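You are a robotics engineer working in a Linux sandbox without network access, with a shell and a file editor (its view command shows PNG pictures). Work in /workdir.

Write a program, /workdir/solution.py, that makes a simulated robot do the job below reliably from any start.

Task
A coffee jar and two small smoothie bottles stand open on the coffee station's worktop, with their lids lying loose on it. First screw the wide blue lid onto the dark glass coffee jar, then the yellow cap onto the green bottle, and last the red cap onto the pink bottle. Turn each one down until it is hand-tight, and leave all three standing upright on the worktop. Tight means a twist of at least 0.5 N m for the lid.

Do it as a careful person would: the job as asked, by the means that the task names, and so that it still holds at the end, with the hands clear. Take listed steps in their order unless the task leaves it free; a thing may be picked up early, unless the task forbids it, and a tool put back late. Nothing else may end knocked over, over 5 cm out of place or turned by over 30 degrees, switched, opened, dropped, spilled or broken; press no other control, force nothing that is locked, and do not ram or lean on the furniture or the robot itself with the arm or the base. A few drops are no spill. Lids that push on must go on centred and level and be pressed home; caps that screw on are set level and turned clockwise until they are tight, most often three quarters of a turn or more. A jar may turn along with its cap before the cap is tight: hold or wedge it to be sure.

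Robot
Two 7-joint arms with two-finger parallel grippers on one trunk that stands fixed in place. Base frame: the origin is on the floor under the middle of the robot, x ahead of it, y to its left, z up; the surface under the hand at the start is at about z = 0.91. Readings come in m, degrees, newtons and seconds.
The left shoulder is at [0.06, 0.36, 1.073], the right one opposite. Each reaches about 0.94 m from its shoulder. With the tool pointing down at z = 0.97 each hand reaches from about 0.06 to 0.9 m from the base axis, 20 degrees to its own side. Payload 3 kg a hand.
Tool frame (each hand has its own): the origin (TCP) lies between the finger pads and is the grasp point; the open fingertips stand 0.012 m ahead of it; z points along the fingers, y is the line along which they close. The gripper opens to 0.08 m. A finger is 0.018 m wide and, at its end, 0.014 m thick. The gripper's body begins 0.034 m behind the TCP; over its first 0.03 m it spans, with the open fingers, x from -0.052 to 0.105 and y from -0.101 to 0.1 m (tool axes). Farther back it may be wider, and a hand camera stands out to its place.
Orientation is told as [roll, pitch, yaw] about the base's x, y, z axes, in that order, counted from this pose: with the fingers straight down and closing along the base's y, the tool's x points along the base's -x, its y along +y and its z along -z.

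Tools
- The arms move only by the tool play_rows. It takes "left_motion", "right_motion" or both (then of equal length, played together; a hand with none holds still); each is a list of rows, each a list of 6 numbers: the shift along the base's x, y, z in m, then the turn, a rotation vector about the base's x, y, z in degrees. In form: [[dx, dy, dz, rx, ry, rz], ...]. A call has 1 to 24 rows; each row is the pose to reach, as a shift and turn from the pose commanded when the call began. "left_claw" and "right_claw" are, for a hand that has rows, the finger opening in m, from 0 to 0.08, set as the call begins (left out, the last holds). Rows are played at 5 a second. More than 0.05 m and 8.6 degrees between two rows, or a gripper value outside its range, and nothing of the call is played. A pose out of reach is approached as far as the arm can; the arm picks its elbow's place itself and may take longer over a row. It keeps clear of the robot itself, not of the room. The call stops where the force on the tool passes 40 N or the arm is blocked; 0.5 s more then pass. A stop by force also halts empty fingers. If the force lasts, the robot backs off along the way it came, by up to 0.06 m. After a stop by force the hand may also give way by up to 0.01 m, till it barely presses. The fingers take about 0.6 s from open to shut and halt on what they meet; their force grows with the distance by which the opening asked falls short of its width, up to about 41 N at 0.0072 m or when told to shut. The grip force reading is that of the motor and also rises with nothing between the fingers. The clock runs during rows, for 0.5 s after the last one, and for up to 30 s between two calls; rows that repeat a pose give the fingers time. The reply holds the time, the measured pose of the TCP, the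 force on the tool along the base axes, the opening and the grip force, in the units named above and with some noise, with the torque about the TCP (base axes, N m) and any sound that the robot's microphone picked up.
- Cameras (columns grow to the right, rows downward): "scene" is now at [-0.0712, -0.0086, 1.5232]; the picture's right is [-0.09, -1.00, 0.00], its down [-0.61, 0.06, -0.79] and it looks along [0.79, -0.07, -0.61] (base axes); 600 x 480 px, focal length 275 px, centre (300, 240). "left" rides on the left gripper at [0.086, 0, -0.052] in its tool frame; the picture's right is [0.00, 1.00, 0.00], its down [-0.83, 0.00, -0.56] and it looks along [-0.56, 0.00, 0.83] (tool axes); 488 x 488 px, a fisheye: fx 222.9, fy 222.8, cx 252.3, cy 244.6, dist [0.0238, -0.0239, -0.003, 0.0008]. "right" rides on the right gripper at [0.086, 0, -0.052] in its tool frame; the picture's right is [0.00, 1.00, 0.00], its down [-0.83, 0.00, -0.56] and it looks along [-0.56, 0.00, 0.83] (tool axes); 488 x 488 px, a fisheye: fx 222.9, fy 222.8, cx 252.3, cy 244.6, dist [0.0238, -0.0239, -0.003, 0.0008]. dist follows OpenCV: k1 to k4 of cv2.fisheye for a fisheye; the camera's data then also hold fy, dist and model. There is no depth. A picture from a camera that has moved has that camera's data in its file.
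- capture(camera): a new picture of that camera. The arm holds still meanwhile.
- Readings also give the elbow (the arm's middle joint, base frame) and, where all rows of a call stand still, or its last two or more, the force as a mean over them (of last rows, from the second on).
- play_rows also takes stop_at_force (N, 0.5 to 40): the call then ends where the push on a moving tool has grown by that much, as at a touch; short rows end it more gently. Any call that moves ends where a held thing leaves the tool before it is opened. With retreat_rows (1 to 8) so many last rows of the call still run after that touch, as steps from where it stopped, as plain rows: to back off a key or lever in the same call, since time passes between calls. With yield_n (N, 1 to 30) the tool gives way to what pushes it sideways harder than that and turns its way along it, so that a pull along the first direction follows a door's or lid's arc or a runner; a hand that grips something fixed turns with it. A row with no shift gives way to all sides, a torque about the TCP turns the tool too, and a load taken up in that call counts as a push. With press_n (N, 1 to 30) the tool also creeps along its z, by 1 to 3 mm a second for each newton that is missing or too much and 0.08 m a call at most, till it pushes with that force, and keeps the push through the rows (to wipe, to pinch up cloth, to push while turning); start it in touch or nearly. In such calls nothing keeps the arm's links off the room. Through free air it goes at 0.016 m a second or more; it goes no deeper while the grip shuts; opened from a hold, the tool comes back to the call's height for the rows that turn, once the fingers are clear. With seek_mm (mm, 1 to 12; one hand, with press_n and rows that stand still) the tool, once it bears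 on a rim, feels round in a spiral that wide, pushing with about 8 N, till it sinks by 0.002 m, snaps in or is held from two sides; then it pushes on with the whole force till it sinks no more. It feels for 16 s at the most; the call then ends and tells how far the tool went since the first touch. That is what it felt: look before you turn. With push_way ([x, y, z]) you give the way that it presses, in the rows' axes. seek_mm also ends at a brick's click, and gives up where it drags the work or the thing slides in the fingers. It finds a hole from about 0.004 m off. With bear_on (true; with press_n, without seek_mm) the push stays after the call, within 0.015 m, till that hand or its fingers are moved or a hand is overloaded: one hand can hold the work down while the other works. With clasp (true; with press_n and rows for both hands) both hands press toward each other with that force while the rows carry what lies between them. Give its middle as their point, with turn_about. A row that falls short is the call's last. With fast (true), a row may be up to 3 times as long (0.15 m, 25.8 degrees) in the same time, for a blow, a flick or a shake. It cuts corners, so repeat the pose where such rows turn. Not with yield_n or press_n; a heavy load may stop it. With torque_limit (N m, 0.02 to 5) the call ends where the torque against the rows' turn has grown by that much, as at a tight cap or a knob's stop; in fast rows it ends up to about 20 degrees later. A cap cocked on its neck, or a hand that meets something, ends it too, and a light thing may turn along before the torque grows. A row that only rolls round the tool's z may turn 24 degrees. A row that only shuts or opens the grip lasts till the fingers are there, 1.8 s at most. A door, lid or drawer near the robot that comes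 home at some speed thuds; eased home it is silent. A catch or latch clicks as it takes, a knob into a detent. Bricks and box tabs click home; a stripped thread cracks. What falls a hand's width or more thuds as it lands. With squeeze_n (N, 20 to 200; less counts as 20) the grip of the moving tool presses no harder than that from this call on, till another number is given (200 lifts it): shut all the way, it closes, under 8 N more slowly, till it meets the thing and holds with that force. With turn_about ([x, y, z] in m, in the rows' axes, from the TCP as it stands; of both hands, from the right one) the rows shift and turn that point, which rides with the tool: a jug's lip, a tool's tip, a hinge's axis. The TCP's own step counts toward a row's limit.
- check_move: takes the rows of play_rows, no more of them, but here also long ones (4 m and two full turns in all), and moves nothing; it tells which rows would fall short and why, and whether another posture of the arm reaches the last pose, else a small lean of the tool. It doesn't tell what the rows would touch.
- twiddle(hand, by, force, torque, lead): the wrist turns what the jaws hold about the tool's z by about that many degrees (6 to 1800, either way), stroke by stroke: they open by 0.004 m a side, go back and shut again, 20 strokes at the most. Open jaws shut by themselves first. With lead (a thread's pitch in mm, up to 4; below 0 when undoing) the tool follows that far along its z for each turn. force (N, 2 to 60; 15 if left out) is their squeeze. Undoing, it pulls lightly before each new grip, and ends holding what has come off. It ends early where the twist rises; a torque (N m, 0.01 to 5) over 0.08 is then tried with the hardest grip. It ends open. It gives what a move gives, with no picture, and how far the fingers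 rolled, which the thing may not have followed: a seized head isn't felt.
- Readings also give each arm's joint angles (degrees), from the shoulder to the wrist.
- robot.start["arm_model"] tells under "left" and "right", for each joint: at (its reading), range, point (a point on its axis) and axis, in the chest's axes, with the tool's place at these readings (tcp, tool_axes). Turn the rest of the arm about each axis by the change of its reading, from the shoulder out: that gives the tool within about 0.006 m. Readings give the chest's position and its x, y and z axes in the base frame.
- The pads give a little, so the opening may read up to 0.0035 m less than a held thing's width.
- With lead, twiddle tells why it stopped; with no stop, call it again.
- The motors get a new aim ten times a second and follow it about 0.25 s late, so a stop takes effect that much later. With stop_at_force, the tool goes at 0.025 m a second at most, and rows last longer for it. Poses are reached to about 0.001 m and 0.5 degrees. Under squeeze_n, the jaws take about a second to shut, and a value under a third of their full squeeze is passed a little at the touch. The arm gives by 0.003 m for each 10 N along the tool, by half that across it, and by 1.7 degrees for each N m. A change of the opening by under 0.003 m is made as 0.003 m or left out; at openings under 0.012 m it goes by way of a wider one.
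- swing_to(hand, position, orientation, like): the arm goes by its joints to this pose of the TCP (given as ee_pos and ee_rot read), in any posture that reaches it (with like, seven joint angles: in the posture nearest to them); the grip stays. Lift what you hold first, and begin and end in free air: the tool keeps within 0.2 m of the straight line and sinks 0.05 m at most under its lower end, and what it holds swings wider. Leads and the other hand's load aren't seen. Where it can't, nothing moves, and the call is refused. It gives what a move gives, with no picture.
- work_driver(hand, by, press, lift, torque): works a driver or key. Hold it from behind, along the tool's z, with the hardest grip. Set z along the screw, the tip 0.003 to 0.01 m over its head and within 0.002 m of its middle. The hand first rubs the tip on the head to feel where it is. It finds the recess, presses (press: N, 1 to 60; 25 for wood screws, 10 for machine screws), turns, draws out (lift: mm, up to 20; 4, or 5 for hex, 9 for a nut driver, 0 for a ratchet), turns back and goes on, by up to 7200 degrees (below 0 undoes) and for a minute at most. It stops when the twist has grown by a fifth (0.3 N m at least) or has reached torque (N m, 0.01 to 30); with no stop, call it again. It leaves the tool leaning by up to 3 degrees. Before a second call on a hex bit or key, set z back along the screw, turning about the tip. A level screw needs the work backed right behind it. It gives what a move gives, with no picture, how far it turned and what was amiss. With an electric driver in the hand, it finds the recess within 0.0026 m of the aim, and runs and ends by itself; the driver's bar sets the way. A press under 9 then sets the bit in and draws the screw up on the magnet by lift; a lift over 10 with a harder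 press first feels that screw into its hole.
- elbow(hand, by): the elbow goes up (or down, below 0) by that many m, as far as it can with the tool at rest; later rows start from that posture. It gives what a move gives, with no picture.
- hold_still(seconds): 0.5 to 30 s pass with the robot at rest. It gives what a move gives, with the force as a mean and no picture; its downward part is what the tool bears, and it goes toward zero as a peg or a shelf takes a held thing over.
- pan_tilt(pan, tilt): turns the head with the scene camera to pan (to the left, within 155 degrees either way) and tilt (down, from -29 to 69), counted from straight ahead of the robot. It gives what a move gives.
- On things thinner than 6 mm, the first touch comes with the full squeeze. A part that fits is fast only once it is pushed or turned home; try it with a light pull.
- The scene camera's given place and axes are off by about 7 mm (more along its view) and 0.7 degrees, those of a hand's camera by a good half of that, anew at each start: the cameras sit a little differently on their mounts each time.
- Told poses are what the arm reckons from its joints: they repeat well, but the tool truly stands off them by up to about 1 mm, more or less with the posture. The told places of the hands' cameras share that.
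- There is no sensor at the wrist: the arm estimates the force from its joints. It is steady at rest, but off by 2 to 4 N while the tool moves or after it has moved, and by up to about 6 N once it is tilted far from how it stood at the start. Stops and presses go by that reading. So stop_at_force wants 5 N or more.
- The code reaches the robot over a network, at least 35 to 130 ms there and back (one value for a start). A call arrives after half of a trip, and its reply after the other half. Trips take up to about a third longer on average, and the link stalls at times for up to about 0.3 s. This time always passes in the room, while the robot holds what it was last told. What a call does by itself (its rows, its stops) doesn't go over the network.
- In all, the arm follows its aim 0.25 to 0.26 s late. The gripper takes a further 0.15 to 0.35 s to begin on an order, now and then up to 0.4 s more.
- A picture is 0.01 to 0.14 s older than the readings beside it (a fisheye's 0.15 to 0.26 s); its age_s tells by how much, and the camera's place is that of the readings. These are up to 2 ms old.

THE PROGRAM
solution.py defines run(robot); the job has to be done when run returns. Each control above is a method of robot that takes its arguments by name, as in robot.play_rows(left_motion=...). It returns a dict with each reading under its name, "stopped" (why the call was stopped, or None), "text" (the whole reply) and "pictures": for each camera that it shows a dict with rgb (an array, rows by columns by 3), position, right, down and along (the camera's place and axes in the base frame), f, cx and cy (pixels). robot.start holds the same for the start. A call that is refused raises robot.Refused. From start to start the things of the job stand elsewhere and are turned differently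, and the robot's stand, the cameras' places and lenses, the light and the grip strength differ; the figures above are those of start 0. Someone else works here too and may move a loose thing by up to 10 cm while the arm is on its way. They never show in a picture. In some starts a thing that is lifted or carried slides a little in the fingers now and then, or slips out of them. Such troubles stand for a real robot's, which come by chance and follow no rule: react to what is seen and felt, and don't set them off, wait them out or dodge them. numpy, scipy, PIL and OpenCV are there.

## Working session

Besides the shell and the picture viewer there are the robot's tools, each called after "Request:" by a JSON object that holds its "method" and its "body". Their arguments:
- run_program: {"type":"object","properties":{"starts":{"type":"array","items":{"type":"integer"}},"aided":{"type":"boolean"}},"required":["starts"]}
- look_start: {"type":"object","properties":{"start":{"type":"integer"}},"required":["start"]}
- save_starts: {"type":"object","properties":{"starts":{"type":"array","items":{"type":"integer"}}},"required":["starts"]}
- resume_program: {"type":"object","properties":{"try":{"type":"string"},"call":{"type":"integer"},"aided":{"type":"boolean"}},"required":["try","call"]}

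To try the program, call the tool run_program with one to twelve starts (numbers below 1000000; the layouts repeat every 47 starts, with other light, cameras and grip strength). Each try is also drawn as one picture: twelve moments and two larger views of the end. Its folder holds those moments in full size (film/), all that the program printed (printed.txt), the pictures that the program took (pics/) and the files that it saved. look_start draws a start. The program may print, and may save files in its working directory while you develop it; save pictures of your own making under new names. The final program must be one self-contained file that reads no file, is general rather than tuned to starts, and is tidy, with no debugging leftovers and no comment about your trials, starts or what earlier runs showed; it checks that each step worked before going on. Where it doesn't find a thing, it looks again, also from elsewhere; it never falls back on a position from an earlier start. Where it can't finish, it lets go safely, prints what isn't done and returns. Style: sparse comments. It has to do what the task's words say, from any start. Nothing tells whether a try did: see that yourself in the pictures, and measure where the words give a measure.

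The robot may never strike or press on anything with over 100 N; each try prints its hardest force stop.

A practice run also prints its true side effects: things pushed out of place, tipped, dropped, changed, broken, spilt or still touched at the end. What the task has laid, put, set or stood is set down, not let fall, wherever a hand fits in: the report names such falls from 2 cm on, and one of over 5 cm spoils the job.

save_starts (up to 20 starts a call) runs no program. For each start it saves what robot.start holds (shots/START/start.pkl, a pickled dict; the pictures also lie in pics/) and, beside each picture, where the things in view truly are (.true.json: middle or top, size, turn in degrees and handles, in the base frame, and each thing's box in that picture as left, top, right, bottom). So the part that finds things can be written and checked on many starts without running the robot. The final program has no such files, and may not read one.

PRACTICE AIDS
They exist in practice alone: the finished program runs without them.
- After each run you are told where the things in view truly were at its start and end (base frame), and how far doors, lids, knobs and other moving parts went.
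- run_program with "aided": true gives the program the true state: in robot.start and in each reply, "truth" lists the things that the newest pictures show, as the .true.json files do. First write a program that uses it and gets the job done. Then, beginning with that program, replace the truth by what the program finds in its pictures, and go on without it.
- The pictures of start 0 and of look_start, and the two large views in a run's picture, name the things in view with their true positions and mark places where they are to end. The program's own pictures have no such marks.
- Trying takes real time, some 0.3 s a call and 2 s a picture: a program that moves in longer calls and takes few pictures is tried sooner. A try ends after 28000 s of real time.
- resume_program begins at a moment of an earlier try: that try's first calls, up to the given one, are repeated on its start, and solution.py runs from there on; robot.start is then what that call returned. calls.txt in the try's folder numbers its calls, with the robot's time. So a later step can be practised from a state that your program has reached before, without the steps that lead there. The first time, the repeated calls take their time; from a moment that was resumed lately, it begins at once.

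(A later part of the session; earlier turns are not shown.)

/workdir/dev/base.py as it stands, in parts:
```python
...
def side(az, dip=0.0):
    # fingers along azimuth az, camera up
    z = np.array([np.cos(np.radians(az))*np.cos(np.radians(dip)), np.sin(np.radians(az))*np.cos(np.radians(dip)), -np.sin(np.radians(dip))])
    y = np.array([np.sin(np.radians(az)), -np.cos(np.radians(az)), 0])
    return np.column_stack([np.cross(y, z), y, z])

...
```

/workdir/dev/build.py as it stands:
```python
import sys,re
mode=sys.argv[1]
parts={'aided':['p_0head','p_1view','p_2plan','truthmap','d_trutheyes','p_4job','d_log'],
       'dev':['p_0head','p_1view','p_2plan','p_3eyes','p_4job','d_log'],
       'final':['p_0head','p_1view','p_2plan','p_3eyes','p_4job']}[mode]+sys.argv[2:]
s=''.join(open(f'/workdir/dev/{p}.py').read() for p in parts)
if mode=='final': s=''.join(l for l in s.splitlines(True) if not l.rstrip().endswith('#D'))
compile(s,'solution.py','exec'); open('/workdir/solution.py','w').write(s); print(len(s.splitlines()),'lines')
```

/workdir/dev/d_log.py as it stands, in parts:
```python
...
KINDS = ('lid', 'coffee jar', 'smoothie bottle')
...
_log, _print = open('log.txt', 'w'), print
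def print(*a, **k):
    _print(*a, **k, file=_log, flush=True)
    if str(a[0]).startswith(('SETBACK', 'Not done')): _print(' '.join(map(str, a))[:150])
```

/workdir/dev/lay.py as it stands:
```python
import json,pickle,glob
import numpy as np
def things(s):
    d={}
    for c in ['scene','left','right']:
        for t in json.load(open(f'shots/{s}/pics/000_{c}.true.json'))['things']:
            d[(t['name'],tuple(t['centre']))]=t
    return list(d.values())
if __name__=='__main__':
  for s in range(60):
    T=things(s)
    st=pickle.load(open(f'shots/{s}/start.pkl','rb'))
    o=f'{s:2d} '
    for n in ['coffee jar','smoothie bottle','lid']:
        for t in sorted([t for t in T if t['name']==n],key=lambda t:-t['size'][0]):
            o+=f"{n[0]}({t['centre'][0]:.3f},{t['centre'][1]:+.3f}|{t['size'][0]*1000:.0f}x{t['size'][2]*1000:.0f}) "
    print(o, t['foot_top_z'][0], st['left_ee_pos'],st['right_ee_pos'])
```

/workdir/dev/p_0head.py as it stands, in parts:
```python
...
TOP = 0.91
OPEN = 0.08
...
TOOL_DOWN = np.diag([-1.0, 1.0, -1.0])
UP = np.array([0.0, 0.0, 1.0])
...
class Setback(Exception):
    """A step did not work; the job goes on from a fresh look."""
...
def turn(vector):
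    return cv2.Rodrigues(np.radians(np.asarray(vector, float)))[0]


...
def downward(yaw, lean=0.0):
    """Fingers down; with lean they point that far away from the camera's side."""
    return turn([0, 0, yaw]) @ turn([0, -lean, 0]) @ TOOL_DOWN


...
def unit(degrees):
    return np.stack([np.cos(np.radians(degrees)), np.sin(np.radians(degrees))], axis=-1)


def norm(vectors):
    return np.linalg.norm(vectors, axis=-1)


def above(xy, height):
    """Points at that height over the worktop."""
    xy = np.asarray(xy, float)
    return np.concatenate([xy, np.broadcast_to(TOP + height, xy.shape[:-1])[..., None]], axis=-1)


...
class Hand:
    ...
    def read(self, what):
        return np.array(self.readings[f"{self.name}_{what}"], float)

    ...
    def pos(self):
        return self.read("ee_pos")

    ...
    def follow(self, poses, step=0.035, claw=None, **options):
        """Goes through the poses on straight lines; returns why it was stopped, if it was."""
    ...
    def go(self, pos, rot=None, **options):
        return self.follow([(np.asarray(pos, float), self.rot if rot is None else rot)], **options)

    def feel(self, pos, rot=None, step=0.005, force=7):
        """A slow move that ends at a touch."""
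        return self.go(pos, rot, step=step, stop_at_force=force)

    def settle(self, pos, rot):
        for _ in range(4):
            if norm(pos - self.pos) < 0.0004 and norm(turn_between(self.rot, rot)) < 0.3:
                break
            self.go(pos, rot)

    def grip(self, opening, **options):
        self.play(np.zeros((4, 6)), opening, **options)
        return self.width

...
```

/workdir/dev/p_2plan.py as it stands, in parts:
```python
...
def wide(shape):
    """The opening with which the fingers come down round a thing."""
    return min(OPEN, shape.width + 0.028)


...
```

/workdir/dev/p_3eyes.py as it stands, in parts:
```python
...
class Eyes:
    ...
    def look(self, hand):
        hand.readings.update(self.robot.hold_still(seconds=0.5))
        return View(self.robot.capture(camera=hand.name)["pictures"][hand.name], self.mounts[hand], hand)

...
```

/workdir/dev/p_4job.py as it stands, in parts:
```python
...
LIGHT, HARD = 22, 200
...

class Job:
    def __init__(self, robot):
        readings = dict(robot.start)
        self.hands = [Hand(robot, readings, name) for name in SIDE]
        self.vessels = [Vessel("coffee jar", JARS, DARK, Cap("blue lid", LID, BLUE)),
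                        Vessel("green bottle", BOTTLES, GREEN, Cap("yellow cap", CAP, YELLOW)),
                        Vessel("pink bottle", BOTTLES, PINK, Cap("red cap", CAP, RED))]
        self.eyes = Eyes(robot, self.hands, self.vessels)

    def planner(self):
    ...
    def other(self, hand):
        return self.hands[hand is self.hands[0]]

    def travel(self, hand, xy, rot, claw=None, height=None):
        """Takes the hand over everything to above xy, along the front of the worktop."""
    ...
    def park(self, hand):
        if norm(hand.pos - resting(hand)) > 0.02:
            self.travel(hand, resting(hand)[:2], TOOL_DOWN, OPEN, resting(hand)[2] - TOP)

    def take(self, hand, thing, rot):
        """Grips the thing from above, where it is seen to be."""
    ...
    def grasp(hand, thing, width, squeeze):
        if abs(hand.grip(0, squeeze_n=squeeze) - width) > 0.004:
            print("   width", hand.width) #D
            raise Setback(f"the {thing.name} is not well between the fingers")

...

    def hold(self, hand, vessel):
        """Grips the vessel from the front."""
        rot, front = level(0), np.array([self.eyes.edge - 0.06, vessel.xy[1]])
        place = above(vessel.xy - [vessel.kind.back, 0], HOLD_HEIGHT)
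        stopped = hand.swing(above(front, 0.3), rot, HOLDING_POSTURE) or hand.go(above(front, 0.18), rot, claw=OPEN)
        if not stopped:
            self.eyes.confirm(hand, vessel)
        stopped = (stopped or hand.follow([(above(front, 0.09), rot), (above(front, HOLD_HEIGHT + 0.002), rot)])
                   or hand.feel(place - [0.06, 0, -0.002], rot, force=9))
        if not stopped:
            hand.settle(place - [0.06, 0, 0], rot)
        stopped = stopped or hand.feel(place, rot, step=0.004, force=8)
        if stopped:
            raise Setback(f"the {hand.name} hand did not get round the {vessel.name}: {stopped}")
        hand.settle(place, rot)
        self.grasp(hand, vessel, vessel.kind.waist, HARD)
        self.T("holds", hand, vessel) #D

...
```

Request:
{"method": "run_program", "body": {"starts": [30,9,17], "aided": true}}

```text
start 30: the program ran to its end; ended at 1289 s after 702 calls; force stops 0; side effects: none; picture: runs/023_start30/film.png
truly, at the start (base frame, m): coffee jar middle [0.681, -0.106, 0.991], turned 92.0 degrees; smoothie bottle middle [0.652, 0.076, 0.984], turned -131.0 degrees; smoothie bottle middle [0.677, 0.213, 0.984], turned -107.0 degrees; lid middle [0.58, 0.15, 0.917], turned 90.0 degrees; slice of bread middle [0.626, 0.36, 0.923]; lid middle [0.59, -0.17, 0.923], turned 90.0 degrees; side plate middle [0.625, 0.36, 0.92], turned 90.0 degrees; lid middle [0.58, -0.04, 0.917], turned 90.0 degrees; coffee pod middle [0.64, 0.48, 0.928], turned -90.0 degrees; pod coffee brewer lid middle [0.866, 0.295, 1.156], turned to -0.0 degrees (shut 0.0, open 100.0); coffee pod middle [0.62, 0.54, 0.928], turned -90.0 degrees
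truly, at the end (base frame, m): coffee jar middle [0.574, 0.037, 0.991], turned 95.0 degrees; smoothie bottle middle [0.726, 0.042, 0.984], turned -132.0 degrees; smoothie bottle middle [0.677, 0.213, 0.984], turned -107.0 degrees; coffee pod middle [0.64, 0.48, 0.928], turned -90.0 degrees; coffee pod middle [0.62, 0.54, 0.928], turned -90.0 degrees; slice of bread middle [0.626, 0.36, 0.923]; side plate middle [0.625, 0.36, 0.92], turned 90.0 degrees
truly, parts that move: pod coffee brewer lid turns from 0 (shut) to 100 (open) degrees: -0 at the start, -0 to -0 on the way, -0 at the end; toaster browning dial turns from 0 (shut) to 250 (open) degrees: 100 at the start, 100 to 100 on the way, 100 at the end; toaster lever slides from 0 (shut) to 76 (open) mm: -0 at the start, -0 to -0 on the way, -0 at the end; pod coffee brewer power button slides from 0 (shut) to 3 (open) mm: -0 at the start, -0 to -0 on the way, -0 at the end; pod coffee brewer brew button slides from 0 (shut) to 3 (open) mm: -0 at the start, -0 to -0 on the way, -0 at the end; toaster cancel button slides from 0 (shut) to 2 (open) mm: -0 at the start, -0 to -0 on the way, -0 at the end; kettle lid turns from 0 (shut) to 82 (open) degrees: -0 at the start, -0 to -0 on the way, -0 at the end; kettle switch turns from 0 (shut) to 14 (open) degrees: 0 at the start, 0 to 0 on the way, 0 at the end
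SETBACK the blue lid does not sink onto the coffee jar
SETBACK the coffee jar is not where it was
SETBACK the blue lid does not sink onto the coffee jar
SETBACK the coffee jar is not where it was
SETBACK the coffee jar is not where it was
SETBACK the coffee jar is not where it was
SETBACK the coffee jar is not where it was
SETBACK the coffee jar is not where it was
SETBACK the coffee jar is not where it was
SETBACK the coffee jar is not where it was
SETBACK the coffee jar is not where it was
SETBACK the coffee jar is not where it was
Not done: the blue lid on the coffee jar, the yellow cap on the green bottle, the red cap on the pink bottle

start 9: the program ran to its end; ended at 1890 s after 949 calls; force stops 0; side effects: none; picture: runs/023_start9/film.png
truly, at the start (base frame, m): coffee jar middle [0.793, -0.112, 0.991], turned 91.0 degrees; smoothie bottle middle [0.664, 0.034, 0.984], turned -14.0 degrees; smoothie bottle middle [0.749, 0.178, 0.984], turned -15.0 degrees; pod coffee brewer lid middle [0.866, 0.245, 1.156], turned to -0.0 degrees (shut 0.0, open 100.0); slice of bread middle [0.625, 0.311, 0.923]; side plate middle [0.625, 0.31, 0.92], turned 90.0 degrees; coffee pod middle [0.64, 0.43, 0.928], turned -90.0 degrees; pod coffee brewer power button middle [0.966, 0.285, 1.147], slid to -0.0 (shut 0.0, open 0.003); pod coffee brewer brew button middle [0.966, 0.205, 1.147], slid to -0.0 (shut 0.0, open 0.003); lid middle [0.58, 0.1, 0.917], turned 90.0 degrees; lid middle [0.59, -0.22, 0.923], turned 90.0 degrees; toaster browning dial middle [0.807, 0.42, 0.948], turned to 100.0 degrees (shut 0.0, open 250.0); coffee pod middle [0.62, 0.49, 0.928], turned -90.0 degrees; sugar bowl lid middle [0.785, 0.025, 0.986], turned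 90.0 degrees; pod coffee brewer middle [0.928, 0.188, 1.027], turned -90.0 degrees; toaster lever middle [0.917, 0.45, 1.036], slid to -0.0 (shut 0.0, open 0.076)
truly, at the end (base frame, m): coffee jar middle [0.576, -0.011, 0.991], turned 93.0 degrees; smoothie bottle middle [0.664, 0.034, 0.984], turned -14.0 degrees; smoothie bottle middle [0.749, 0.178, 0.984], turned -15.0 degrees; coffee pod middle [0.62, 0.49, 0.928], turned -90.0 degrees; coffee pod middle [0.64, 0.43, 0.928], turned -90.0 degrees; slice of bread middle [0.625, 0.311, 0.923]; side plate middle [0.625, 0.31, 0.92], turned 90.0 degrees
truly, parts that move: pod coffee brewer lid turns from 0 (shut) to 100 (open) degrees: -0 at the start, -0 to -0 on the way, -0 at the end; pod coffee brewer power button slides from 0 (shut) to 3 (open) mm: -0 at the start, -0 to -0 on the way, -0 at the end; pod coffee brewer brew button slides from 0 (shut) to 3 (open) mm: -0 at the start, -0 to -0 on the way, -0 at the end; toaster browning dial turns from 0 (shut) to 250 (open) degrees: 100 at the start, 100 to 100 on the way, 100 at the end; toaster lever slides from 0 (shut) to 76 (open) mm: -0 at the start, -0 to -0 on the way, -0 at the end; toaster cancel button slides from 0 (shut) to 2 (open) mm: -0 at the start, -0 to -0 on the way, -0 at the end; kettle lid turns from 0 (shut) to 82 (open) degrees: -0 at the start, -0 to -0 on the way, -0 at the end; kettle switch turns from 0 (shut) to 14 (open) degrees: 0 at the start, 0 to 0 on the way, 0 at the end
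SETBACK the blue lid does not sink onto the coffee jar
SETBACK the coffee jar is not where it was
SETBACK the blue lid does not sink onto the coffee jar
SETBACK the blue lid does not sink onto the coffee jar
SETBACK the coffee jar has been moved with its cap loose
SETBACK the coffee jar is not where it was
SETBACK the coffee jar is not where it was
SETBACK the coffee jar is not where it was
SETBACK the blue lid does not sink onto the coffee jar
SETBACK the blue lid does not sink onto the coffee jar
SETBACK the blue lid does not sink onto the coffee jar
SETBACK the coffee jar is not where it was
Not done: the blue lid on the coffee jar, the yellow cap on the green bottle, the red cap on the pink bottle

start 17: the program ran to its end; ended at 1109 s after 621 calls; force stops 0; side effects: none; picture: runs/023_start17/film.png
truly, at the start (base frame, m): coffee jar middle [0.727, -0.177, 0.991], turned -94.0 degrees; smoothie bottle middle [0.735, -0.071, 0.984], turned 170.0 degrees; smoothie bottle middle [0.804, 0.304, 0.984], turned -73.0 degrees; slice of bread middle [0.676, 0.261, 0.923]; pod coffee brewer lid middle [0.916, 0.195, 1.156], turned to -0.0 degrees (shut 0.0, open 100.0); side plate middle [0.675, 0.26, 0.92], turned 90.0 degrees; lid middle [0.64, -0.27, 0.923], turned 90.0 degrees; coffee pod middle [0.69, 0.38, 0.928], turned -90.0 degrees; coffee pod middle [0.67, 0.44, 0.928], turned -90.0 degrees; lid middle [0.63, -0.14, 0.917], turned 90.0 degrees; lid middle [0.63, 0.05, 0.917], turned 90.0 degrees; toaster browning dial middle [0.857, 0.37, 0.948], turned to 100.0 degrees (shut 0.0, open 250.0); kettle lid middle [0.987, -0.165, 1.125], turned to -0.0 degrees (shut 0.0, open 82.0)
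truly, at the end (base frame, m): coffee jar middle [0.627, -0.064, 0.991], turned -94.0 degrees; smoothie bottle middle [0.743, -0.014, 0.984], turned 170.0 degrees; smoothie bottle middle [0.804, 0.304, 0.984], turned -73.0 degrees; coffee pod middle [0.67, 0.44, 0.928], turned -90.0 degrees; coffee pod middle [0.69, 0.38, 0.928], turned -90.0 degrees; slice of bread middle [0.676, 0.261, 0.923]; side plate middle [0.675, 0.26, 0.92], turned 90.0 degrees
truly, parts that move: pod coffee brewer lid turns from 0 (shut) to 100 (open) degrees: -0 at the start, -0 to -0 on the way, -0 at the end; toaster browning dial turns from 0 (shut) to 250 (open) degrees: 100 at the start, 100 to 100 on the way, 100 at the end; kettle lid turns from 0 (shut) to 82 (open) degrees: -0 at the start, -0 to -0 on the way, -0 at the end; toaster lever slides from 0 (shut) to 76 (open) mm: -0 at the start, -0 to -0 on the way, -0 at the end; pod coffee brewer power button slides from 0 (shut) to 3 (open) mm: -0 at the start, -0 to -0 on the way, -0 at the end; pod coffee brewer brew button slides from 0 (shut) to 3 (open) mm: -0 at the start, -0 to -0 on the way, -0 at the end; toaster cancel button slides from 0 (shut) to 2 (open) mm: -0 at the start, -0 to -0 on the way, -0 at the end; kettle switch turns from 0 (shut) to 14 (open) degrees: 0 at the start, 0 to 0 on the way, 0 at the end
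SETBACK the blue lid does not sink onto the coffee jar
SETBACK the coffee jar is not where it was
SETBACK the coffee jar is not where it was
SETBACK the coffee jar is not where it was
SETBACK the coffee jar is not where it was
SETBACK the coffee jar is not where it was
SETBACK the coffee jar is not where it was
SETBACK the coffee jar is not where it was
SETBACK the coffee jar is not where it was
SETBACK the coffee jar is not where it was
SETBACK the coffee jar is not where it was
SETBACK the coffee jar is not where it was
Not done: the blue lid on the coffee jar, the yellow cap on the green bottle, the red cap on the pink bottle
```

```bash
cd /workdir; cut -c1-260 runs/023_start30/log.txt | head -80
```

```text
     eyes 9 pin [684 220] 0.63 second 0.17
     eyes 9 gre [656 80] 0.6 second 0.10
     eyes 9 cof [688 -104] 0.65 second 0.22
     eyes 9 blu [588 -168] 0.82 second 0.12
     eyes 9 yel [580 -40] 0.86 second 0.10
     eyes 9 red [580 148] 0.77 second 0.06
   plan coffee jar 232 ('green bottle', array([0.728, 0.044]))
     eyes 10 gre [650.7 76.6] sight [2.2 1.1] 0.43 0.0 
  88 l gre took p[652.6 77.9 1055.5] F[-1.5 -0.7 -0.5] w34.2/44 s[-0.6 -0.9 -71.5] y-131 t1
-1.9 -2.3 -2.3 -2.6 -3.4 -3.7 -3.2 -2.9 -2.6 -2.1  104 l gre carried p[728.2 43.7 1055.1] F[-1.9 1.7 -0.4] w61.9/0 s[-2.2 -1.7 -71.1] y-132 t0
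   plan coffee jar 74 None
     eyes 11 cof [680.5 -105.5] sight [1.5 0.4] 0.25 0.01 
 126 r cof took p[681.8 -105.3 1061.9] F[0.5 -2.9 -1.2] w59.4/44 c[-0.8 -0.7 -69.9] y92 t0
-4.5 -4.1 -3.4 -3.5 -2.1 -2.4 -5.2 -4.7 -5.9 -4.1 -5.9 -2.9 -3.8 -2.3 -3.4 -5.0 -5.6 -4.8 -5.0 -4.7 -5.1 -2.1  154 r cof carried p[575.8 36.5 1061] F[3 1.4 -0.2] w79.6/0 c[-0.8 -0.5 -70] y93 t0
   plan coffee jar 35 None
     eyes 12 cof [576 36] sight [-1.5 0] 0.34 0.01 
 176 l cof pinpoint [575.2 37.1] p[576.5 36.4 1119.5] F[0 0.7 -0.4] w79.9/0 c[-1.5 -0.4 -128.5] y93 t0
     eyes 16 blu [589.5 -169.9] sight [0.4 0.8] 0.99 0.0 
     eyes 17 blu [589.9 -169.1] sight [1.1 0] 0.92 0.0 
 201 l blu took p[591.3 -169.4 928.2] F[-1.8 2.2 -1.6] w65.2/21 l[-0.3 0.4 -5.2] y90 t0
     eyes 18 cof [575.2 37.1] sight [0 -0.4] 0.42 0.0 
 210 l blu over p[575.1 36.7 1119.5] F[0.6 0.7 -0.7] w65.2/21 c[-0.1 -0.7 -128.5] y93 t0 l[-1.1 0.3 -5.5] y124 t0
 214 l cof touch -0.2 p[575.9 37.4 1091] F[-0.5 0.4 -1.5] w65.2/21 c[-0.9 -1.4 -100] y93 t0 l[-0.9 -0.4 -5] y124 t0
 216 l cof laid p[575.9 37.4 1091] F[-0.5 0.5 -1.5] w79.9/0 c[-0.9 -1.4 -100] y93 t0 l[-0.9 -1.4 -25] y124 t0
     eyes 19 cof [575.2 37.1] sight [-5.3 -3] 0.25 0.01 
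 242 r cof holds p[567.5 36.8 972] F[-2.4 -3.4 -1.2] w74.2/44 c[7.5 0.2 19] y93 t0 l[7.5 0.2 94] y124 t0
 253 l cof cross p[575.2 37 1086.5] F[0.4 -1.9 0.1] w64.8/19 c[-0.2 0 -94.5] y93 t0 l[-0.2 0 -19.5] y124 t0
 264 l cof cross p[574.8 37.3 1086] F[-1.7 -1.2 -1.6] w63.4/44 c[-0.8 -0.3 -94] y93 t0 l[-0.8 -0.3 -20] y124 t0
 281 l cof seek -0.1 None p[576 35.6 1085.9] F[0.7 6 7.5] w63.4/44 c[-1 -0.6 -93.9] y93 t0 l[-1 -0.6 -18.9] y120 t0
 283 l cof cross p[576.5 36 1086.1] F[-2.5 3.8 3.5] w63.4/44 c[-1.5 -1 -94.1] y93 t0 l[-0.5 -1 -19.1] y124 t0
 300 l cof seek 0.2 None p[577.7 36.5 1086.2] F[-2.7 5.3 8.1] w63.4/44 c[-1.7 -0.5 -94.2] y93 t1 l[-1.7 -1.5 -19.2] y124 t1
 302 l cof cross p[574.4 36.7 1086.1] F[3.3 4.4 4.6] w63.4/44 c[-0.4 -0.7 -94.1] y93 t1 l[-1.4 -0.7 -19.1] y124 t0
 318 l cof seek 0.2 None p[573 38.8 1086.2] F[0.8 -0.8 6.4] w63.4/44 c[1 -1.8 -94.2] y94 t1 l[-1 -1.8 -19.2] y124 t1
 320 l cof cross p[574.7 38.7 1086] F[1.1 -4.8 2.6] w63.4/44 c[-0.7 -1.7 -94] y94 t0 l[-0.7 -0.7 -19] y124 t0
 338 l cof seek 0.5 None p[580.8 40.9 1086.5] F[-6.6 -4.9 8.2] w63.4/44 c[-3.8 -1.9 -94.5] y94 t2 l[-1.8 -0.9 -19.5] y125 t2
 339 l cof cross p[577.5 38.7 1086.3] F[-4.2 2.7 6.6] w63.4/44 c[-2.5 -0.7 -94.3] y94 t1 l[-1.5 -0.7 -19.3] y125 t1
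 356 l cof seek 0.2 None p[574.9 37.6 1086.2] F[3.7 0.2 5.5] w63.4/43 c[-0.9 -0.6 -94.2] y94 t0 l[-0.9 -0.6 -19.2] y123 t0
SETBACK the blue lid does not sink onto the coffee jar
     eyes 29 pin [684 216] 0.57 second 0.15
     eyes 29 gre [732 44] 0.59 second 0.09
     eyes 29 cof [576 36] 0.81 second 0.09
     eyes 29 yel [580 -40] 0.81 second 0.11
     eyes 29 red [580 152] 0.65 second 0.05
   plan coffee jar 0 None
     eyes 30 cof [572.2 34] sight [0.7 1.1] 0.14 0.2 
     eyes 31 cof [572.2 34] sight [-10.1 -1.4] 0.05 0.15 
SETBACK the coffee jar is not where it was
     eyes 41 pin [684 220] 0.63 second 0.16
     eyes 41 gre [728 40] 0.52 second 0.13
     eyes 41 cof [572 36] 0.82 second 0.04
     eyes 41 yel [580 -40] 0.81 second 0.09
     eyes 41 red [580 148] 0.65 second 0.02
   plan coffee jar 38 None
     eyes 42 cof [572.4 37.1] sight [1.9 -0.7] 0.12 0.18 
     eyes 43 cof [572.4 37.1] sight [1.5 -2.6] 0.1 0.1 
 518 l cof pinpoint [574.3 37.2] p[570.5 38.3 1169.3] F[-0.7 1.5 -1.2] w79.6/0 c[4.5 -1.3 -178.3] y94 t0 l[4.5 -1.3 -103.3] y124 t0
     eyes 47 cof [574.3 37.2] sight [-4.2 -2.2] 0.27 0.02 
 547 r cof holds p[566.5 37 972.1] F[-5 -2.6 -1.6] w73.8/44 c[8.5 0 18.9] y94 t0 l[8.5 0 93.9] y125 t0
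 560 l cof cross p[574.5 37.3 1085.4] F[-1.3 1.1 -1.6] w64.8/18 c[-0.5 -0.3 -94.4] y94 t0 l[-0.5 -0.3 -19.4] y125 t0
 570 l cof cross p[574.6 37.5 1086] F[-0.9 -0.4 -0.4] w63.4/44 c[-0.6 -0.5 -94] y94 t0 l[-0.6 -0.5 -20] y125 t0
 587 l cof seek 0.9 None p[582 36.3 1086.9] F[-7 9.8 8.1] w63.4/44 c[-4 0.7 -93.9] y95 t3 l[-1 -0.3 -18.9] y124 t3
 589 l cof cross p[577.8 37.4 1086.2] F[-7 8.6 5.6] w63.4/44 c[-1.8 -1.4 -94.2] y94 t1 l[0.2 -0.4 -19.2] y125 t1
 606 l cof seek 0.3 None p[574.5 40.7 1086.3] F[-1 -3.3 7] w63.4/44 c[0.5 -2.7 -94.3] y95 t1 l[-0.5 -0.7 -19.3] y123 t1
 608 l cof cross p[573.7 38 1085.7] F[3.4 -2.5 -0.8] w63.4/44 c[0.3 0 -93.7] y95 t0 l[0.3 0 -18.7] y124 t0
 625 l cof seek 0.9 None p[580.7 39 1086.9] F[-8.9 0.5 8.9] w63.4/44 c[-3.7 -1 -93.9] y95 t2 l[-0.7 0 -18.9] y124 t2
 627 l cof cross p[575.9 40.5 1086.1] F[-4.6 -1 7.4] w63.4/44 c[-0.9 -1.5 -94.1] y95 t1 l[0.1 -0.5 -19.1] y125 t1
 644 l cof seek -0.2 None p[576.3 37.8 1085.8] F[-5.5 3.4 4.4] w63.4/44 c[-1.3 -0.8 -93.8] y95 t1 l[-0.3 0.2 -18.8] y124 t1
 646 l cof cross p[575.9 36.1 1085.8] F[-2.6 7.6 0.4] w63.4/43 c[-0.9 -0.1 -93.8] y95 t0 l[0.1 -0.1 -18.8] y124 t0
 663 l cof seek 0.2 None p[571.8 39 1086.2] F[1.5 -4 7] w63.4/44 c[1.2 -1 -94.2] y95 t1 l[0.2 -1 -19.2] y123 t1
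SETBACK the blue lid does not sink onto the coffee jar
     eyes 57 pin [680 216] 0.61 second 0.14
     eyes 57 gre [732 44] 0.59 second 0.09
     eyes 57 cof [572 36] 0.81 second 0.05
     eyes 57 yel [580 -40] 0.8 second 0.10
     eyes 57 red [580 152] 0.65 second 0.04
   plan coffee jar 0 None
     eyes 58 cof [570.9 34.2] sight [3.3 2.5] 0.14 0.16 
     eyes 59 cof [570.9 34.2] sight [-10.1 -1.9] 0.04 0.1 
SETBACK the coffee jar is not where it was
     eyes 69 pin [684 216] 0.6 second 0.15
```

```bash
cd /workdir && for s in 9 17; do grep -v "second" runs/023_start$s/log.txt | sed 's/^\([-0-9. ]\{30,\}\)/.. /' | cut -c1-200 | awk '/seek/{exit} {print}'; echo; done; cat /tmp/o16
```

```text
   plan coffee jar 136 None
     eyes 10 cof [793 -110.6] sight [-0.8 0.4] 0.24 0.01 
  80 r cof took p[792 -110.4 1062.3] F[1.3 -1.3 0.7] w57.8/28 c[1 -0.6 -70.3] y90 t0
.. r cof carried p[572.4 -15.6 1062.7] F[3.2 -1.2 -2.7] w79.6/0 c[0.6 0.6 -71.7] y90 t0
   plan coffee jar 38 None
     eyes 11 cof [572 -16] sight [1.2 2.6] 0.36 0.01 
 132 r cof pinpoint [572.8 -13.8] p[571.3 -15.2 1118.6] F[0.3 0.3 -1.7] w79.6/0 c[1.7 0.2 -127.6] y90 t0
     eyes 15 blu [589.5 -219] sight [-0.4 0.4] 0.98 0.0 
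     eyes 16 blu [589.1 -218.6] sight [1.1 0.4] 0.85 0.0 
 158 r blu took p[590.6 -218.2 927.9] F[0.7 -0.2 -0.3] w65.2/22 l[0.4 0.2 -4.9] y90 t0
     eyes 17 cof [572.8 -13.8] sight [-1.9 -0.4] 0.38 0.0 
 168 r blu over p[572.3 -14.4 1119.1] F[2 0.9 0] w65.2/22 c[0.7 -0.6 -128.1] y90 t0 l[-0.3 -0.6 -5.1] y120 t0
 171 r cof touch 0.0 p[572.6 -13.5 1090.9] F[3.1 -2.5 -1.6] w65.2/22 c[0.4 -1.5 -99.9] y90 t0 l[0.4 -0.5 -4.9] y120 t0
 173 r cof laid p[572.6 -13.5 1091] F[3.3 -2.5 -1.7] w79.9/0 c[0.4 -1.5 -100] y90 t0 l[0.4 -1.5 -25] y120 t0
     eyes 18 cof [572.8 -13.8] sight [-3.7 -2.3] 0.27 0.01 
 202 l cof holds p[563.9 -13.9 972.3] F[-0.8 -0.5 1.3] w74.3/28 c[9.1 -0.1 18.7] y90 t0 l[9.1 -0.1 93.7] y120 t0
 214 r cof cross p[572.7 -14 1086.3] F[1.4 -2.5 -0.8] w64.6/20 c[0.3 0 -94.3] y90 t0 l[0.3 0 -19.3] y120 t0
 224 r cof cross p[572.4 -13.8 1086.2] F[1.5 -0.4 -0.6] w63.9/28 c[0.6 -0.2 -94.2] y90 t0 l[0.6 -0.2 -19.2] y120 t0

   plan coffee jar 218 ('green bottle', array([0.744, -0.012]))
     eyes 10 gre [734 -70.5] sight [3 1.9] 0.43 0.01 
  89 l gre took p[737.1 -68.5 1056.2] F[-0.1 -0.4 0] w34.4/37 s[-1.1 -0.5 -72.2] y170 t1
.. l gre carried p[744.2 -12.3 1056.1] F[0.3 -0.9 0.1] w62.4/0 s[-1.2 -1.7 -72.1] y170 t0
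   plan coffee jar 56 None
     eyes 11 cof [728.5 -175.6] sight [-1.5 0] 0.31 0.0 
 120 r cof took p[727.1 -176.5 1061.6] F[1 -1.1 0.5] w59.5/37 c[-0.1 0.5 -69.6] y-94 t0
.. r cof carried p[627.7 -64.2 1061.5] F[0.1 -0.3 1.4] w80.0/0 c[-0.7 -0.8 -70.5] y-94 t0
   plan coffee jar 9 None
     eyes 12 cof [628 -64] sight [0 0.7] 0.35 0.0 
 161 r cof pinpoint [628 -64.1] p[628 -64.3 1119.3] F[-0.2 0.6 0.4] w80.0/0 c[-1 -0.7 -128.3] y-94 t0
     eyes 16 blu [640 -269.5] sight [0 0.4] 1.0 0.0 
     eyes 17 blu [640 -269.1] sight [0.4 0.8] 0.91 0.0 
 188 r blu took p[641.2 -268.1 928] F[-0.7 -1.1 1.4] w65.1/22 l[-0.2 0.1 -5] y90 t0
     eyes 18 cof [628 -64.1] sight [-4.8 -0.8] 0.33 0.01 
 197 r blu over p[627.6 -63.1 1119.1] F[0 0 0.4] w65.1/22 c[-0.6 -1.9 -128.1] y-94 t0 l[-0.6 -0.9 -5.1] y120 t0
 202 r cof touch -19.3 p[627.2 -64.4 1071.7] F[0.3 -0.5 1.4] w65.1/22 c[-0.2 0.4 -79.7] y-94 t0 l[-0.2 0.4 -4.7] y120 t0
 204 r cof laid p[627.2 -64.4 1071.7] F[0.8 -1 1.4] w80.0/0 c[-0.2 0.4 -80.7] y-94 t0 l[-0.2 0.4 -5.7] y120 t0
     eyes 19 cof [628 -64.1] sight [-5.6 2.3] 0.14 0.01 
 229 l cof holds p[620.3 -63.7 972.3] F[-0.1 -1 -2.1] w73.8/37 c[6.7 -0.3 18.7] y-94 t0 l[6.7 -0.3 93.7] y120 t0
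 242 r cof cross p[627.6 -64.3 1085.8] F[-1.1 -1.7 0.7] w64.7/21 c[-0.6 0.3 -93.8] y-94 t0 l[-0.6 0.3 -18.8] y120 t0
 252 r cof cross p[628.2 -63.7 1086] F[0.1 1.5 1.8] w63.8/38 c[-1.2 -0.3 -94] y-94 t0 l[-1.2 -1.3 -19] y120 t0

_start1  mv pin(0.18,0.14) mv gre(0.13,0.08) | cof70 r10r(0.062,-0.01) mv cof(0.19,-0.21) | gre33 l10r(0.062,0.03) mv gre(0.17,-0.12) | pin20 l10r(0.070,-0.05) 41s
start17  mv gre(0.18,0.03) | cof87 r0r(0.064,0.02) | gre79 l20r(0.064,0.17) mv cof(0.16,-0.17) mv gre(0.16,0.06) mv red(0.06,0.00) | pin62 l20l(0.064,0.20) 42s
start28  | cof55 r0r(0.064,-0.01) mv cof(0.18,-0.05) | gre53 r0r(0.072,-0.29) | pin31 l0l(0.064,-0.11) 7s
_start3  mv gre(0.19,-0.27) | cof32 r0r(0.062,-0.01) mv cof(0.18,-0.06) | gre24 r0r(0.078,-0.29) | pin32 l0l(0.062,-0.11) 9s
```

```bash
cd /workdir && python - <<'E'
s=open('dev/p_4job.py').read()
s=s.replace('''class Job:
''','''def facing(hand, roll):
    """Fingers level, pointing to the other hand's side."""
    return turn([0, roll, 0]) @ turn([-90 * hand.side, 0, 0]) @ TOOL_DOWN


def ensure(hand, stopped):
    if stopped:
        raise Setback(f"the {hand.name} hand was stopped: {stopped}")


class Job:
''',1)
s=s.replace('''    def hold(self, hand, vessel):''','''    def turn_over(self, giver, cap):
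        """Passes the cap in the hand to the other one, which then has it the other way up."""
        taker, meeting = self.other(giver), above([self.eyes.edge + 0.06, 0], 0.3)
        across = np.array([0, giver.side, 0])
        self.travel(giver, meeting[:2] + 0.1 * across[:2], TOOL_DOWN, height=0.3)
        ensure(giver, giver.go(meeting, facing(giver, 0)))
        giver.settle(meeting, facing(giver, 0))
        place = meeting - (2 * cap.shape.grip - cap.height) * across
        ensure(taker, taker.follow([(place - 0.2 * across, TOOL_DOWN), (place - 0.05 * across, facing(taker, 90))], claw=OPEN))
        taker.settle(place - 0.05 * across, facing(taker, 90))
        ensure(taker, taker.feel(place, facing(taker, 90), force=9))
        taker.settle(place, facing(taker, 90))
        self.T("x meet", taker, cap) #D
        self.grasp(taker, cap, cap.shape.width, LIGHT)
        giver.grip(OPEN)
        self.T("x passed", taker, cap) #D
        ensure(giver, giver.follow([(meeting + 0.06 * across, facing(giver, 0)), (meeting + 0.2 * across, TOOL_DOWN)]))
        self.park(giver)
        ensure(taker, taker.go(place - 0.1 * across, TOOL_DOWN))

    def height_of(self, hand, vessel):
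        """Feels with shut fingers how high the vessel is with its cap."""
        hand.go(above(vessel.xy, vessel.kind.laid.tiers[-1][1] + 0.02), hand.rot)
        hand.grip(0.001, squeeze_n=LIGHT)
        hand.feel(above(vessel.xy, vessel.kind.shut.tiers[-1][1] + 0.006), step=0.003, force=6)
        return hand.pos[2] - TOP - 0.012

    def hold(self, hand, vessel):''')
open('dev/p_4job.py','w').write(s)
E
cat > dev/x4.py <<'E'


def run(robot):
    job = Job(robot); L, R = job.hands
    for h in job.hands: job.park(h)
    def truth(hand, near, tall):
        T = [t for t in robot.capture(camera=hand.name)['truth'] if t['name'] in KINDS and (t['size'][2] > .1) == tall]
        return np.array(min(T, key=lambda t: norm(t['centre'][:2] - np.array(near)))['centre'])
    job.eyes.confirm = lambda hand, thing: (job.eyes.look(hand), truth(hand, thing.xy, thing.height > .1)[:2])[1]
    jar, green, pink = job.vessels
    lid = min((t['centre'] for t in robot.start['truth'] + robot.capture(camera='scene')['truth'] if t['name'] == 'lid' and t['size'][0] > .05), key=lambda c: c[1])
    job.eyes.edge = edge = lid[0] - .075; dy = lid[1] + .22
    jar.cap.xy, green.cap.xy, pink.cap.xy = np.array(lid[:2]), np.array([edge + .065, dy - .09]), np.array([edge + .065, dy + .1])
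    mode = {(515, 50): 'jar', (565, -50): 'flip'}.get((round(edge * 1000), round(dy * 1000)), 'bottle'); _print(mode)
    if mode == 'flip':
        for cap, hand in ((pink.cap, L), (jar.cap, R)):
            home = np.array([edge + .065, -0.02 if cap is jar.cap else 0.05])
            for k in range(2):
                job.take(hand, cap, TOOL_DOWN)
                job.turn_over(hand, cap); hand = job.other(hand); cap.xy = home
                job.travel(hand, cap.xy, TOOL_DOWN); hand.feel(above(cap.xy, cap.shape.grip - .002), TOOL_DOWN); hand.grip(wide(cap.shape)); job.T('x down', hand, cap)
                if k == 0:
                    for yaw in (0, -60 * hand.side, 45 * hand.side):
                        hand.go(above(cap.xy, .06), hand.rot); hand.go(above(cap.xy, .21), hand.rot); hand.go(above(cap.xy, .21), downward(yaw)); job.eyes.look(hand)
                    hand.go(above(cap.xy, .21), TOOL_DOWN)
            if cap is pink.cap:
                job.take(hand, cap, TOOL_DOWN); job.travel(hand, [edge + .065, 0.13], TOOL_DOWN); hand.feel(above([edge + .065, 0.13], .012)); hand.grip(.07)
        return
    if mode == 'jar': v, hand = jar, R; v.xy = np.array([0.681, -0.106])
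    else: v, hand = green, R; v.xy = np.array([0.733, -0.218])
    cap = v.cap
    job.take(hand, cap, TOOL_DOWN); height = hand.pos[2] - TOP; rim = v.height + height
    job.travel(hand, v.xy, TOOL_DOWN)
    for k, d in enumerate((1.5, 2, 2.5, 3, 3, 4, 4, 5, 6)):
        off = truth(hand, v.xy, False)[:2] - hand.pos[:2]
        v.xy = truth(hand, v.xy, True)[:2]; xy = v.xy - off + d / 1000 * unit(70 * k)
        hand.go(above(xy, rim + .006), TOOL_DOWN); hand.settle(above(xy, rim + .006), TOOL_DOWN)
        hand.feel(above(xy, rim - v.kind.sink - .004), TOOL_DOWN, step=.002, force=6); job.T('x touch %.1f d=%.1f' % (1000 * (hand.pos[2] - TOP - rim), d), hand, v)
        hand.grip(wide(cap.shape)); job.T('x laid', hand, v)
        h = job.height_of(hand, v); job.T('x probe %.1f' % (1000 * h), hand, v)
        hand.go(hand.pos + 0.012 * UP); hand.grip(wide(cap.shape))
        c = truth(hand, v.xy, False); place = np.r_[c[:2], c[2] - cap.height / 2 + height]
        hand.feel(place, TOOL_DOWN); hand.grip(0, squeeze_n=LIGHT); hand.go(above(c[:2], rim + .012), TOOL_DOWN, step=.005); job.T('x lifted', hand, v)
E
python dev/build.py dev x4; cd dev; python - <<'E'
import os; os.chdir('/workdir')
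import sys; sys.path.insert(0,'dev')
from lay import things as TT
for s in (30,17,28,2,3,5,6,7,8):
    T=TT(s); lid=[t for t in T if t['name']=='lid' and t['size'][0]>.05][0]['centre']
    print(s,round(lid[0]-.075,3),round(lid[1]+.22,3),[(t['name'][:3],t['centre'][:2]) for t in T if t['name'] in('coffee jar','smoothie bottle')])
E
```

```text
1250 lines
30 0.515 0.05 [('cof', [0.681, -0.106]), ('smo', [0.652, 0.076]), ('smo', [0.677, 0.213])]
17 0.565 -0.05 [('cof', [0.727, -0.177]), ('smo', [0.735, -0.071]), ('smo', [0.804, 0.304])]
28 0.515 0.0 [('cof', [0.731, -0.147]), ('smo', [0.677, -0.27]), ('smo', [0.696, 0.069])]
2 0.565 -0.05 [('cof', [0.815, -0.285]), ('smo', [0.718, -0.205]), ('smo', [0.771, 0.105])]
3 0.515 0.0 [('cof', [0.735, -0.15]), ('smo', [0.662, -0.002]), ('smo', [0.721, 0.133])]
5 0.515 -0.05 [('cof', [0.686, -0.226]), ('smo', [0.616, -0.037]), ('smo', [0.698, 0.113])]
6 0.565 0.05 [('cof', [0.735, -0.074]), ('smo', [0.67, 0.036]), ('smo', [0.778, 0.188])]
7 0.565 0.05 [('cof', [0.792, -0.131]), ('smo', [0.715, -0.034]), ('smo', [0.737, 0.103])]
8 0.515 0.0 [('cof', [0.773, -0.153]), ('smo', [0.648, 0.003]), ('smo', [0.719, 0.161])]
```

```bash
cd /workdir && sed -i 's/np.array(\[0.733, -0.218\])/np.array([0.662, -0.002])/' dev/x4.py && sed -i 's/else: v, hand = green, R; v.xy = np.array(\[0.662, -0.002\])/else: v, hand = green, R; v.xy = np.array([0.648, 0.003])/' dev/x4.py && python dev/build.py dev x4
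```

```text
1250 lines
```

Request:
{"method": "run_program", "body": {"starts": [30,17,8], "aided": true}}

```text
start 30: the program ran to its end; ended at 261 s after 212 calls; force stops 0; side effects: coffee jar/cap is still touched; picture: runs/024_start30/film.png
truly, at the start (base frame, m): coffee jar middle [0.681, -0.106, 0.991], turned 92.0 degrees; smoothie bottle middle [0.652, 0.076, 0.984], turned -131.0 degrees; smoothie bottle middle [0.677, 0.213, 0.984], turned -107.0 degrees; lid middle [0.58, 0.15, 0.917], turned 90.0 degrees; slice of bread middle [0.626, 0.36, 0.923]; lid middle [0.59, -0.17, 0.923], turned 90.0 degrees; side plate middle [0.625, 0.36, 0.92], turned 90.0 degrees; lid middle [0.58, -0.04, 0.917], turned 90.0 degrees; coffee pod middle [0.64, 0.48, 0.928], turned -90.0 degrees; pod coffee brewer lid middle [0.866, 0.295, 1.156], turned to -0.0 degrees (shut 0.0, open 100.0); coffee pod middle [0.62, 0.54, 0.928], turned -90.0 degrees
truly, at the end (base frame, m): coffee jar middle [0.676, -0.115, 0.991], turned 95.0 degrees; smoothie bottle middle [0.652, 0.076, 0.984], turned -131.0 degrees; smoothie bottle middle [0.677, 0.213, 0.984], turned -107.0 degrees; lid middle [0.676, -0.114, 1.099], turned 75.0 degrees; lid middle [0.58, -0.04, 0.917], turned 90.0 degrees; kettle switch middle [0.839, -0.117, 0.948], turned to 0.0 degrees (shut 0.0, open 14.0); sugar bowl lid middle [0.785, 0.075, 0.986], turned 90.0 degrees; kettle lid middle [0.937, -0.065, 1.125], turned to -0.0 degrees (shut 0.0, open 82.0); sugar bowl middle [0.785, 0.075, 0.942], turned 90.0 degrees; kettle middle [0.936, -0.093, 1.024], turned -90.0 degrees; kettle base middle [0.936, -0.062, 0.921], turned -90.0 degrees; lid middle [0.58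, 0.15, 0.917], turned 90.0 degrees; coffee pod middle [0.64, 0.48, 0.928], turned -90.0 degrees; coffee pod middle [0.62, 0.54, 0.928], turned -90.0 degrees; slice of bread middle [0.626, 0.36, 0.923]; side plate middle [0.625, 0.36, 0.92], turned 90.0 degrees
truly, parts that move: pod coffee brewer lid turns from 0 (shut) to 100 (open) degrees: -0 at the start, -0 to -0 on the way, -0 at the end; kettle switch turns from 0 (shut) to 14 (open) degrees: 0 at the start, 0 to 0 on the way, 0 at the end; kettle lid turns from 0 (shut) to 82 (open) degrees: -0 at the start, -0 to -0 on the way, -0 at the end
jar

start 17: the program crashed; ended at 317 s after 185 calls; force stops 0; side effects: none; picture: runs/024_start17/film.png
truly, at the start (base frame, m): coffee jar middle [0.727, -0.177, 0.991], turned -94.0 degrees; smoothie bottle middle [0.735, -0.071, 0.984], turned 170.0 degrees; smoothie bottle middle [0.804, 0.304, 0.984], turned -73.0 degrees; slice of bread middle [0.676, 0.261, 0.923]; pod coffee brewer lid middle [0.916, 0.195, 1.156], turned to -0.0 degrees (shut 0.0, open 100.0); side plate middle [0.675, 0.26, 0.92], turned 90.0 degrees; lid middle [0.64, -0.27, 0.923], turned 90.0 degrees; coffee pod middle [0.69, 0.38, 0.928], turned -90.0 degrees; coffee pod middle [0.67, 0.44, 0.928], turned -90.0 degrees; lid middle [0.63, -0.14, 0.917], turned 90.0 degrees; lid middle [0.63, 0.05, 0.917], turned 90.0 degrees; toaster browning dial middle [0.857, 0.37, 0.948], turned to 100.0 degrees (shut 0.0, open 250.0); kettle lid middle [0.987, -0.165, 1.125], turned to -0.0 degrees (shut 0.0, open 82.0)
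truly, at the end (base frame, m): 
truly, parts that move: pod coffee brewer lid turns from 0 (shut) to 100 (open) degrees: -0 at the start, -0 to -0 on the way, -0 at the end; toaster browning dial turns from 0 (shut) to 250 (open) degrees: 100 at the start, 100 to 100 on the way, 100 at the end; kettle lid turns from 0 (shut) to 82 (open) degrees: -0 at the start, -0 to -0 on the way, -0 at the end; top coffee station drawer slides from 0 (shut) to 475 (open) mm: 0 at the start, 0 to 0 on the way, 0 at the end; pod coffee brewer brew button slides from 0 (shut) to 3 (open) mm: -0 at the start, -0 to -0 on the way, -0 at the end; kettle switch turns from 0 (shut) to 14 (open) degrees: 0 at the start, 0 to 0 on the way, 0 at the end; second coffee station drawer slides from 0 (shut) to 475 (open) mm: 0 at the start, 0 to 0 on the way, 0 at the end; pod coffee brewer power button slides from 0 (shut) to 3 (open) mm: -0 at the start, -0 to -0 on the way, -0 at the end
flip
Traceback (most recent call last):
  File "solution.py", line 1226, in run
    job.take(hand, cap, TOOL_DOWN)
    ~~~~~~~~^^^^^^^^^^^^^^^^^^^^^^
  File "solution.py", line 952, in take
    thing.xy = self.eyes.confirm(hand, thing)
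               ~~~~~~~~~~~~~~~~~^^^^^^^^^^^^^
  File "solution.py", line 1216, in <lambda>
    job.eyes.confirm = lambda hand, thing: (job.eyes.look(hand), truth(hand, thing.xy, thing.height > .1)[:2])[1]
                                                                 ~~~~~^^^^^^^^^^^^^^^^^^^^^^^^^^^^^^^^^^^
  File "solution.py", line 1215, in truth
    return np.array(min(T, key=lambda t: norm(t['centre'][:2] - np.array(near)))['centre'])
                    ~~~^^^^^^^^^^^^^^^^^^^^^^^^^^^^^^^^^^^^^^^^^^^^^^^^^^^^^^^^^
ValueError: min() iterable argument is empty

start 8: the program ran to its end; ended at 242 s after 213 calls; force stops 2, the hardest at 40 N; side effects: smoothie bottle was pushed out of place; smoothie bottle/cap is still touched; picture: runs/024_start8/film.png
truly, at the start (base frame, m): coffee jar middle [0.773, -0.153, 0.991], turned -44.0 degrees; smoothie bottle middle [0.648, 0.003, 0.984], turned 22.0 degrees; smoothie bottle middle [0.719, 0.161, 0.984], turned 162.0 degrees; pod coffee brewer lid middle [0.866, 0.245, 1.156], turned to -0.0 degrees (shut 0.0, open 100.0); slice of bread middle [0.626, 0.31, 0.923]; side plate middle [0.625, 0.31, 0.92], turned 90.0 degrees; lid middle [0.58, 0.1, 0.917], turned 90.0 degrees; coffee pod middle [0.64, 0.43, 0.928], turned -90.0 degrees; lid middle [0.59, -0.22, 0.923], turned 90.0 degrees; pod coffee brewer brew button middle [0.966, 0.205, 1.147], slid to -0.0 (shut 0.0, open 0.003); pod coffee brewer power button middle [0.966, 0.285, 1.147], slid to -0.0 (shut 0.0, open 0.003); sugar bowl lid middle [0.785, 0.025, 0.986], turned 90.0 degrees; toaster browning dial middle [0.808, 0.42, 0.948], turned to 100.0 degrees (shut 0.0, open 250.0); coffee pod middle [0.62, 0.49,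 0.928], turned -90.0 degrees; pod coffee brewer middle [0.929, 0.188, 1.027], turned -90.0 degrees; sugar bowl middle [0.785, 0.025, 0.942], turned 90.0 degrees
truly, at the end (base frame, m): coffee jar middle [0.773, -0.153, 0.991], turned -44.0 degrees; smoothie bottle middle [0.666, -0.002, 1.0], turned 21.0 degrees; smoothie bottle middle [0.719, 0.161, 0.984], turned 162.0 degrees; lid middle [0.662, -0.002, 1.078], turned 94.0 degrees; sugar bowl lid middle [0.785, 0.025, 0.986], turned 90.0 degrees; sugar bowl middle [0.785, 0.025, 0.942], turned 90.0 degrees; lid middle [0.58, 0.1, 0.917], turned 90.0 degrees; lid middle [0.59, -0.22, 0.923], turned 90.0 degrees; kettle switch middle [0.839, -0.167, 0.948], turned to 0.0 degrees (shut 0.0, open 14.0); kettle lid middle [0.937, -0.115, 1.125], turned to -0.0 degrees (shut 0.0, open 82.0); kettle middle [0.936, -0.143, 1.024], turned -90.0 degrees; pod coffee brewer lid middle [0.866, 0.245, 1.156], turned to -0.0 degrees (shut 0.0, open 100.0); kettle base middle [0.936, -0.112, 0.921], turned -90.0 degrees; slice of bread middle [0.626, 0.31, 0.923]; side plate middle [0.625, 0.31, 0.92], turned 90.0 degrees; brewer water tank middle [0.989, 0.118, 1.007], turned 90.0 degrees
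truly, parts that move: pod coffee brewer lid turns from 0 (shut) to 100 (open) degrees: -0 at the start, -0 to -0 on the way, -0 at the end; pod coffee brewer brew button slides from 0 (shut) to 3 (open) mm: -0 at the start, -0 to -0 on the way, -0 at the end; pod coffee brewer power button slides from 0 (shut) to 3 (open) mm: -0 at the start, -0 to -0 on the way, -0 at the end; toaster browning dial turns from 0 (shut) to 250 (open) degrees: 100 at the start, 100 to 100 on the way, 100 at the end; kettle switch turns from 0 (shut) to 14 (open) degrees: 0 at the start, 0 to 0 on the way, 0 at the end; kettle lid turns from 0 (shut) to 82 (open) degrees: -0 at the start, -0 to -0 on the way, -0 at the end; tap spout turns from 0 (shut) to 60 (open) degrees: 0 at the start, 0 to 0 on the way, 0 at the end; top coffee station drawer slides from 0 (shut) to 475 (open) mm: 0 at the start, 0 to 0 on the way, 0 at the end
bottle
```

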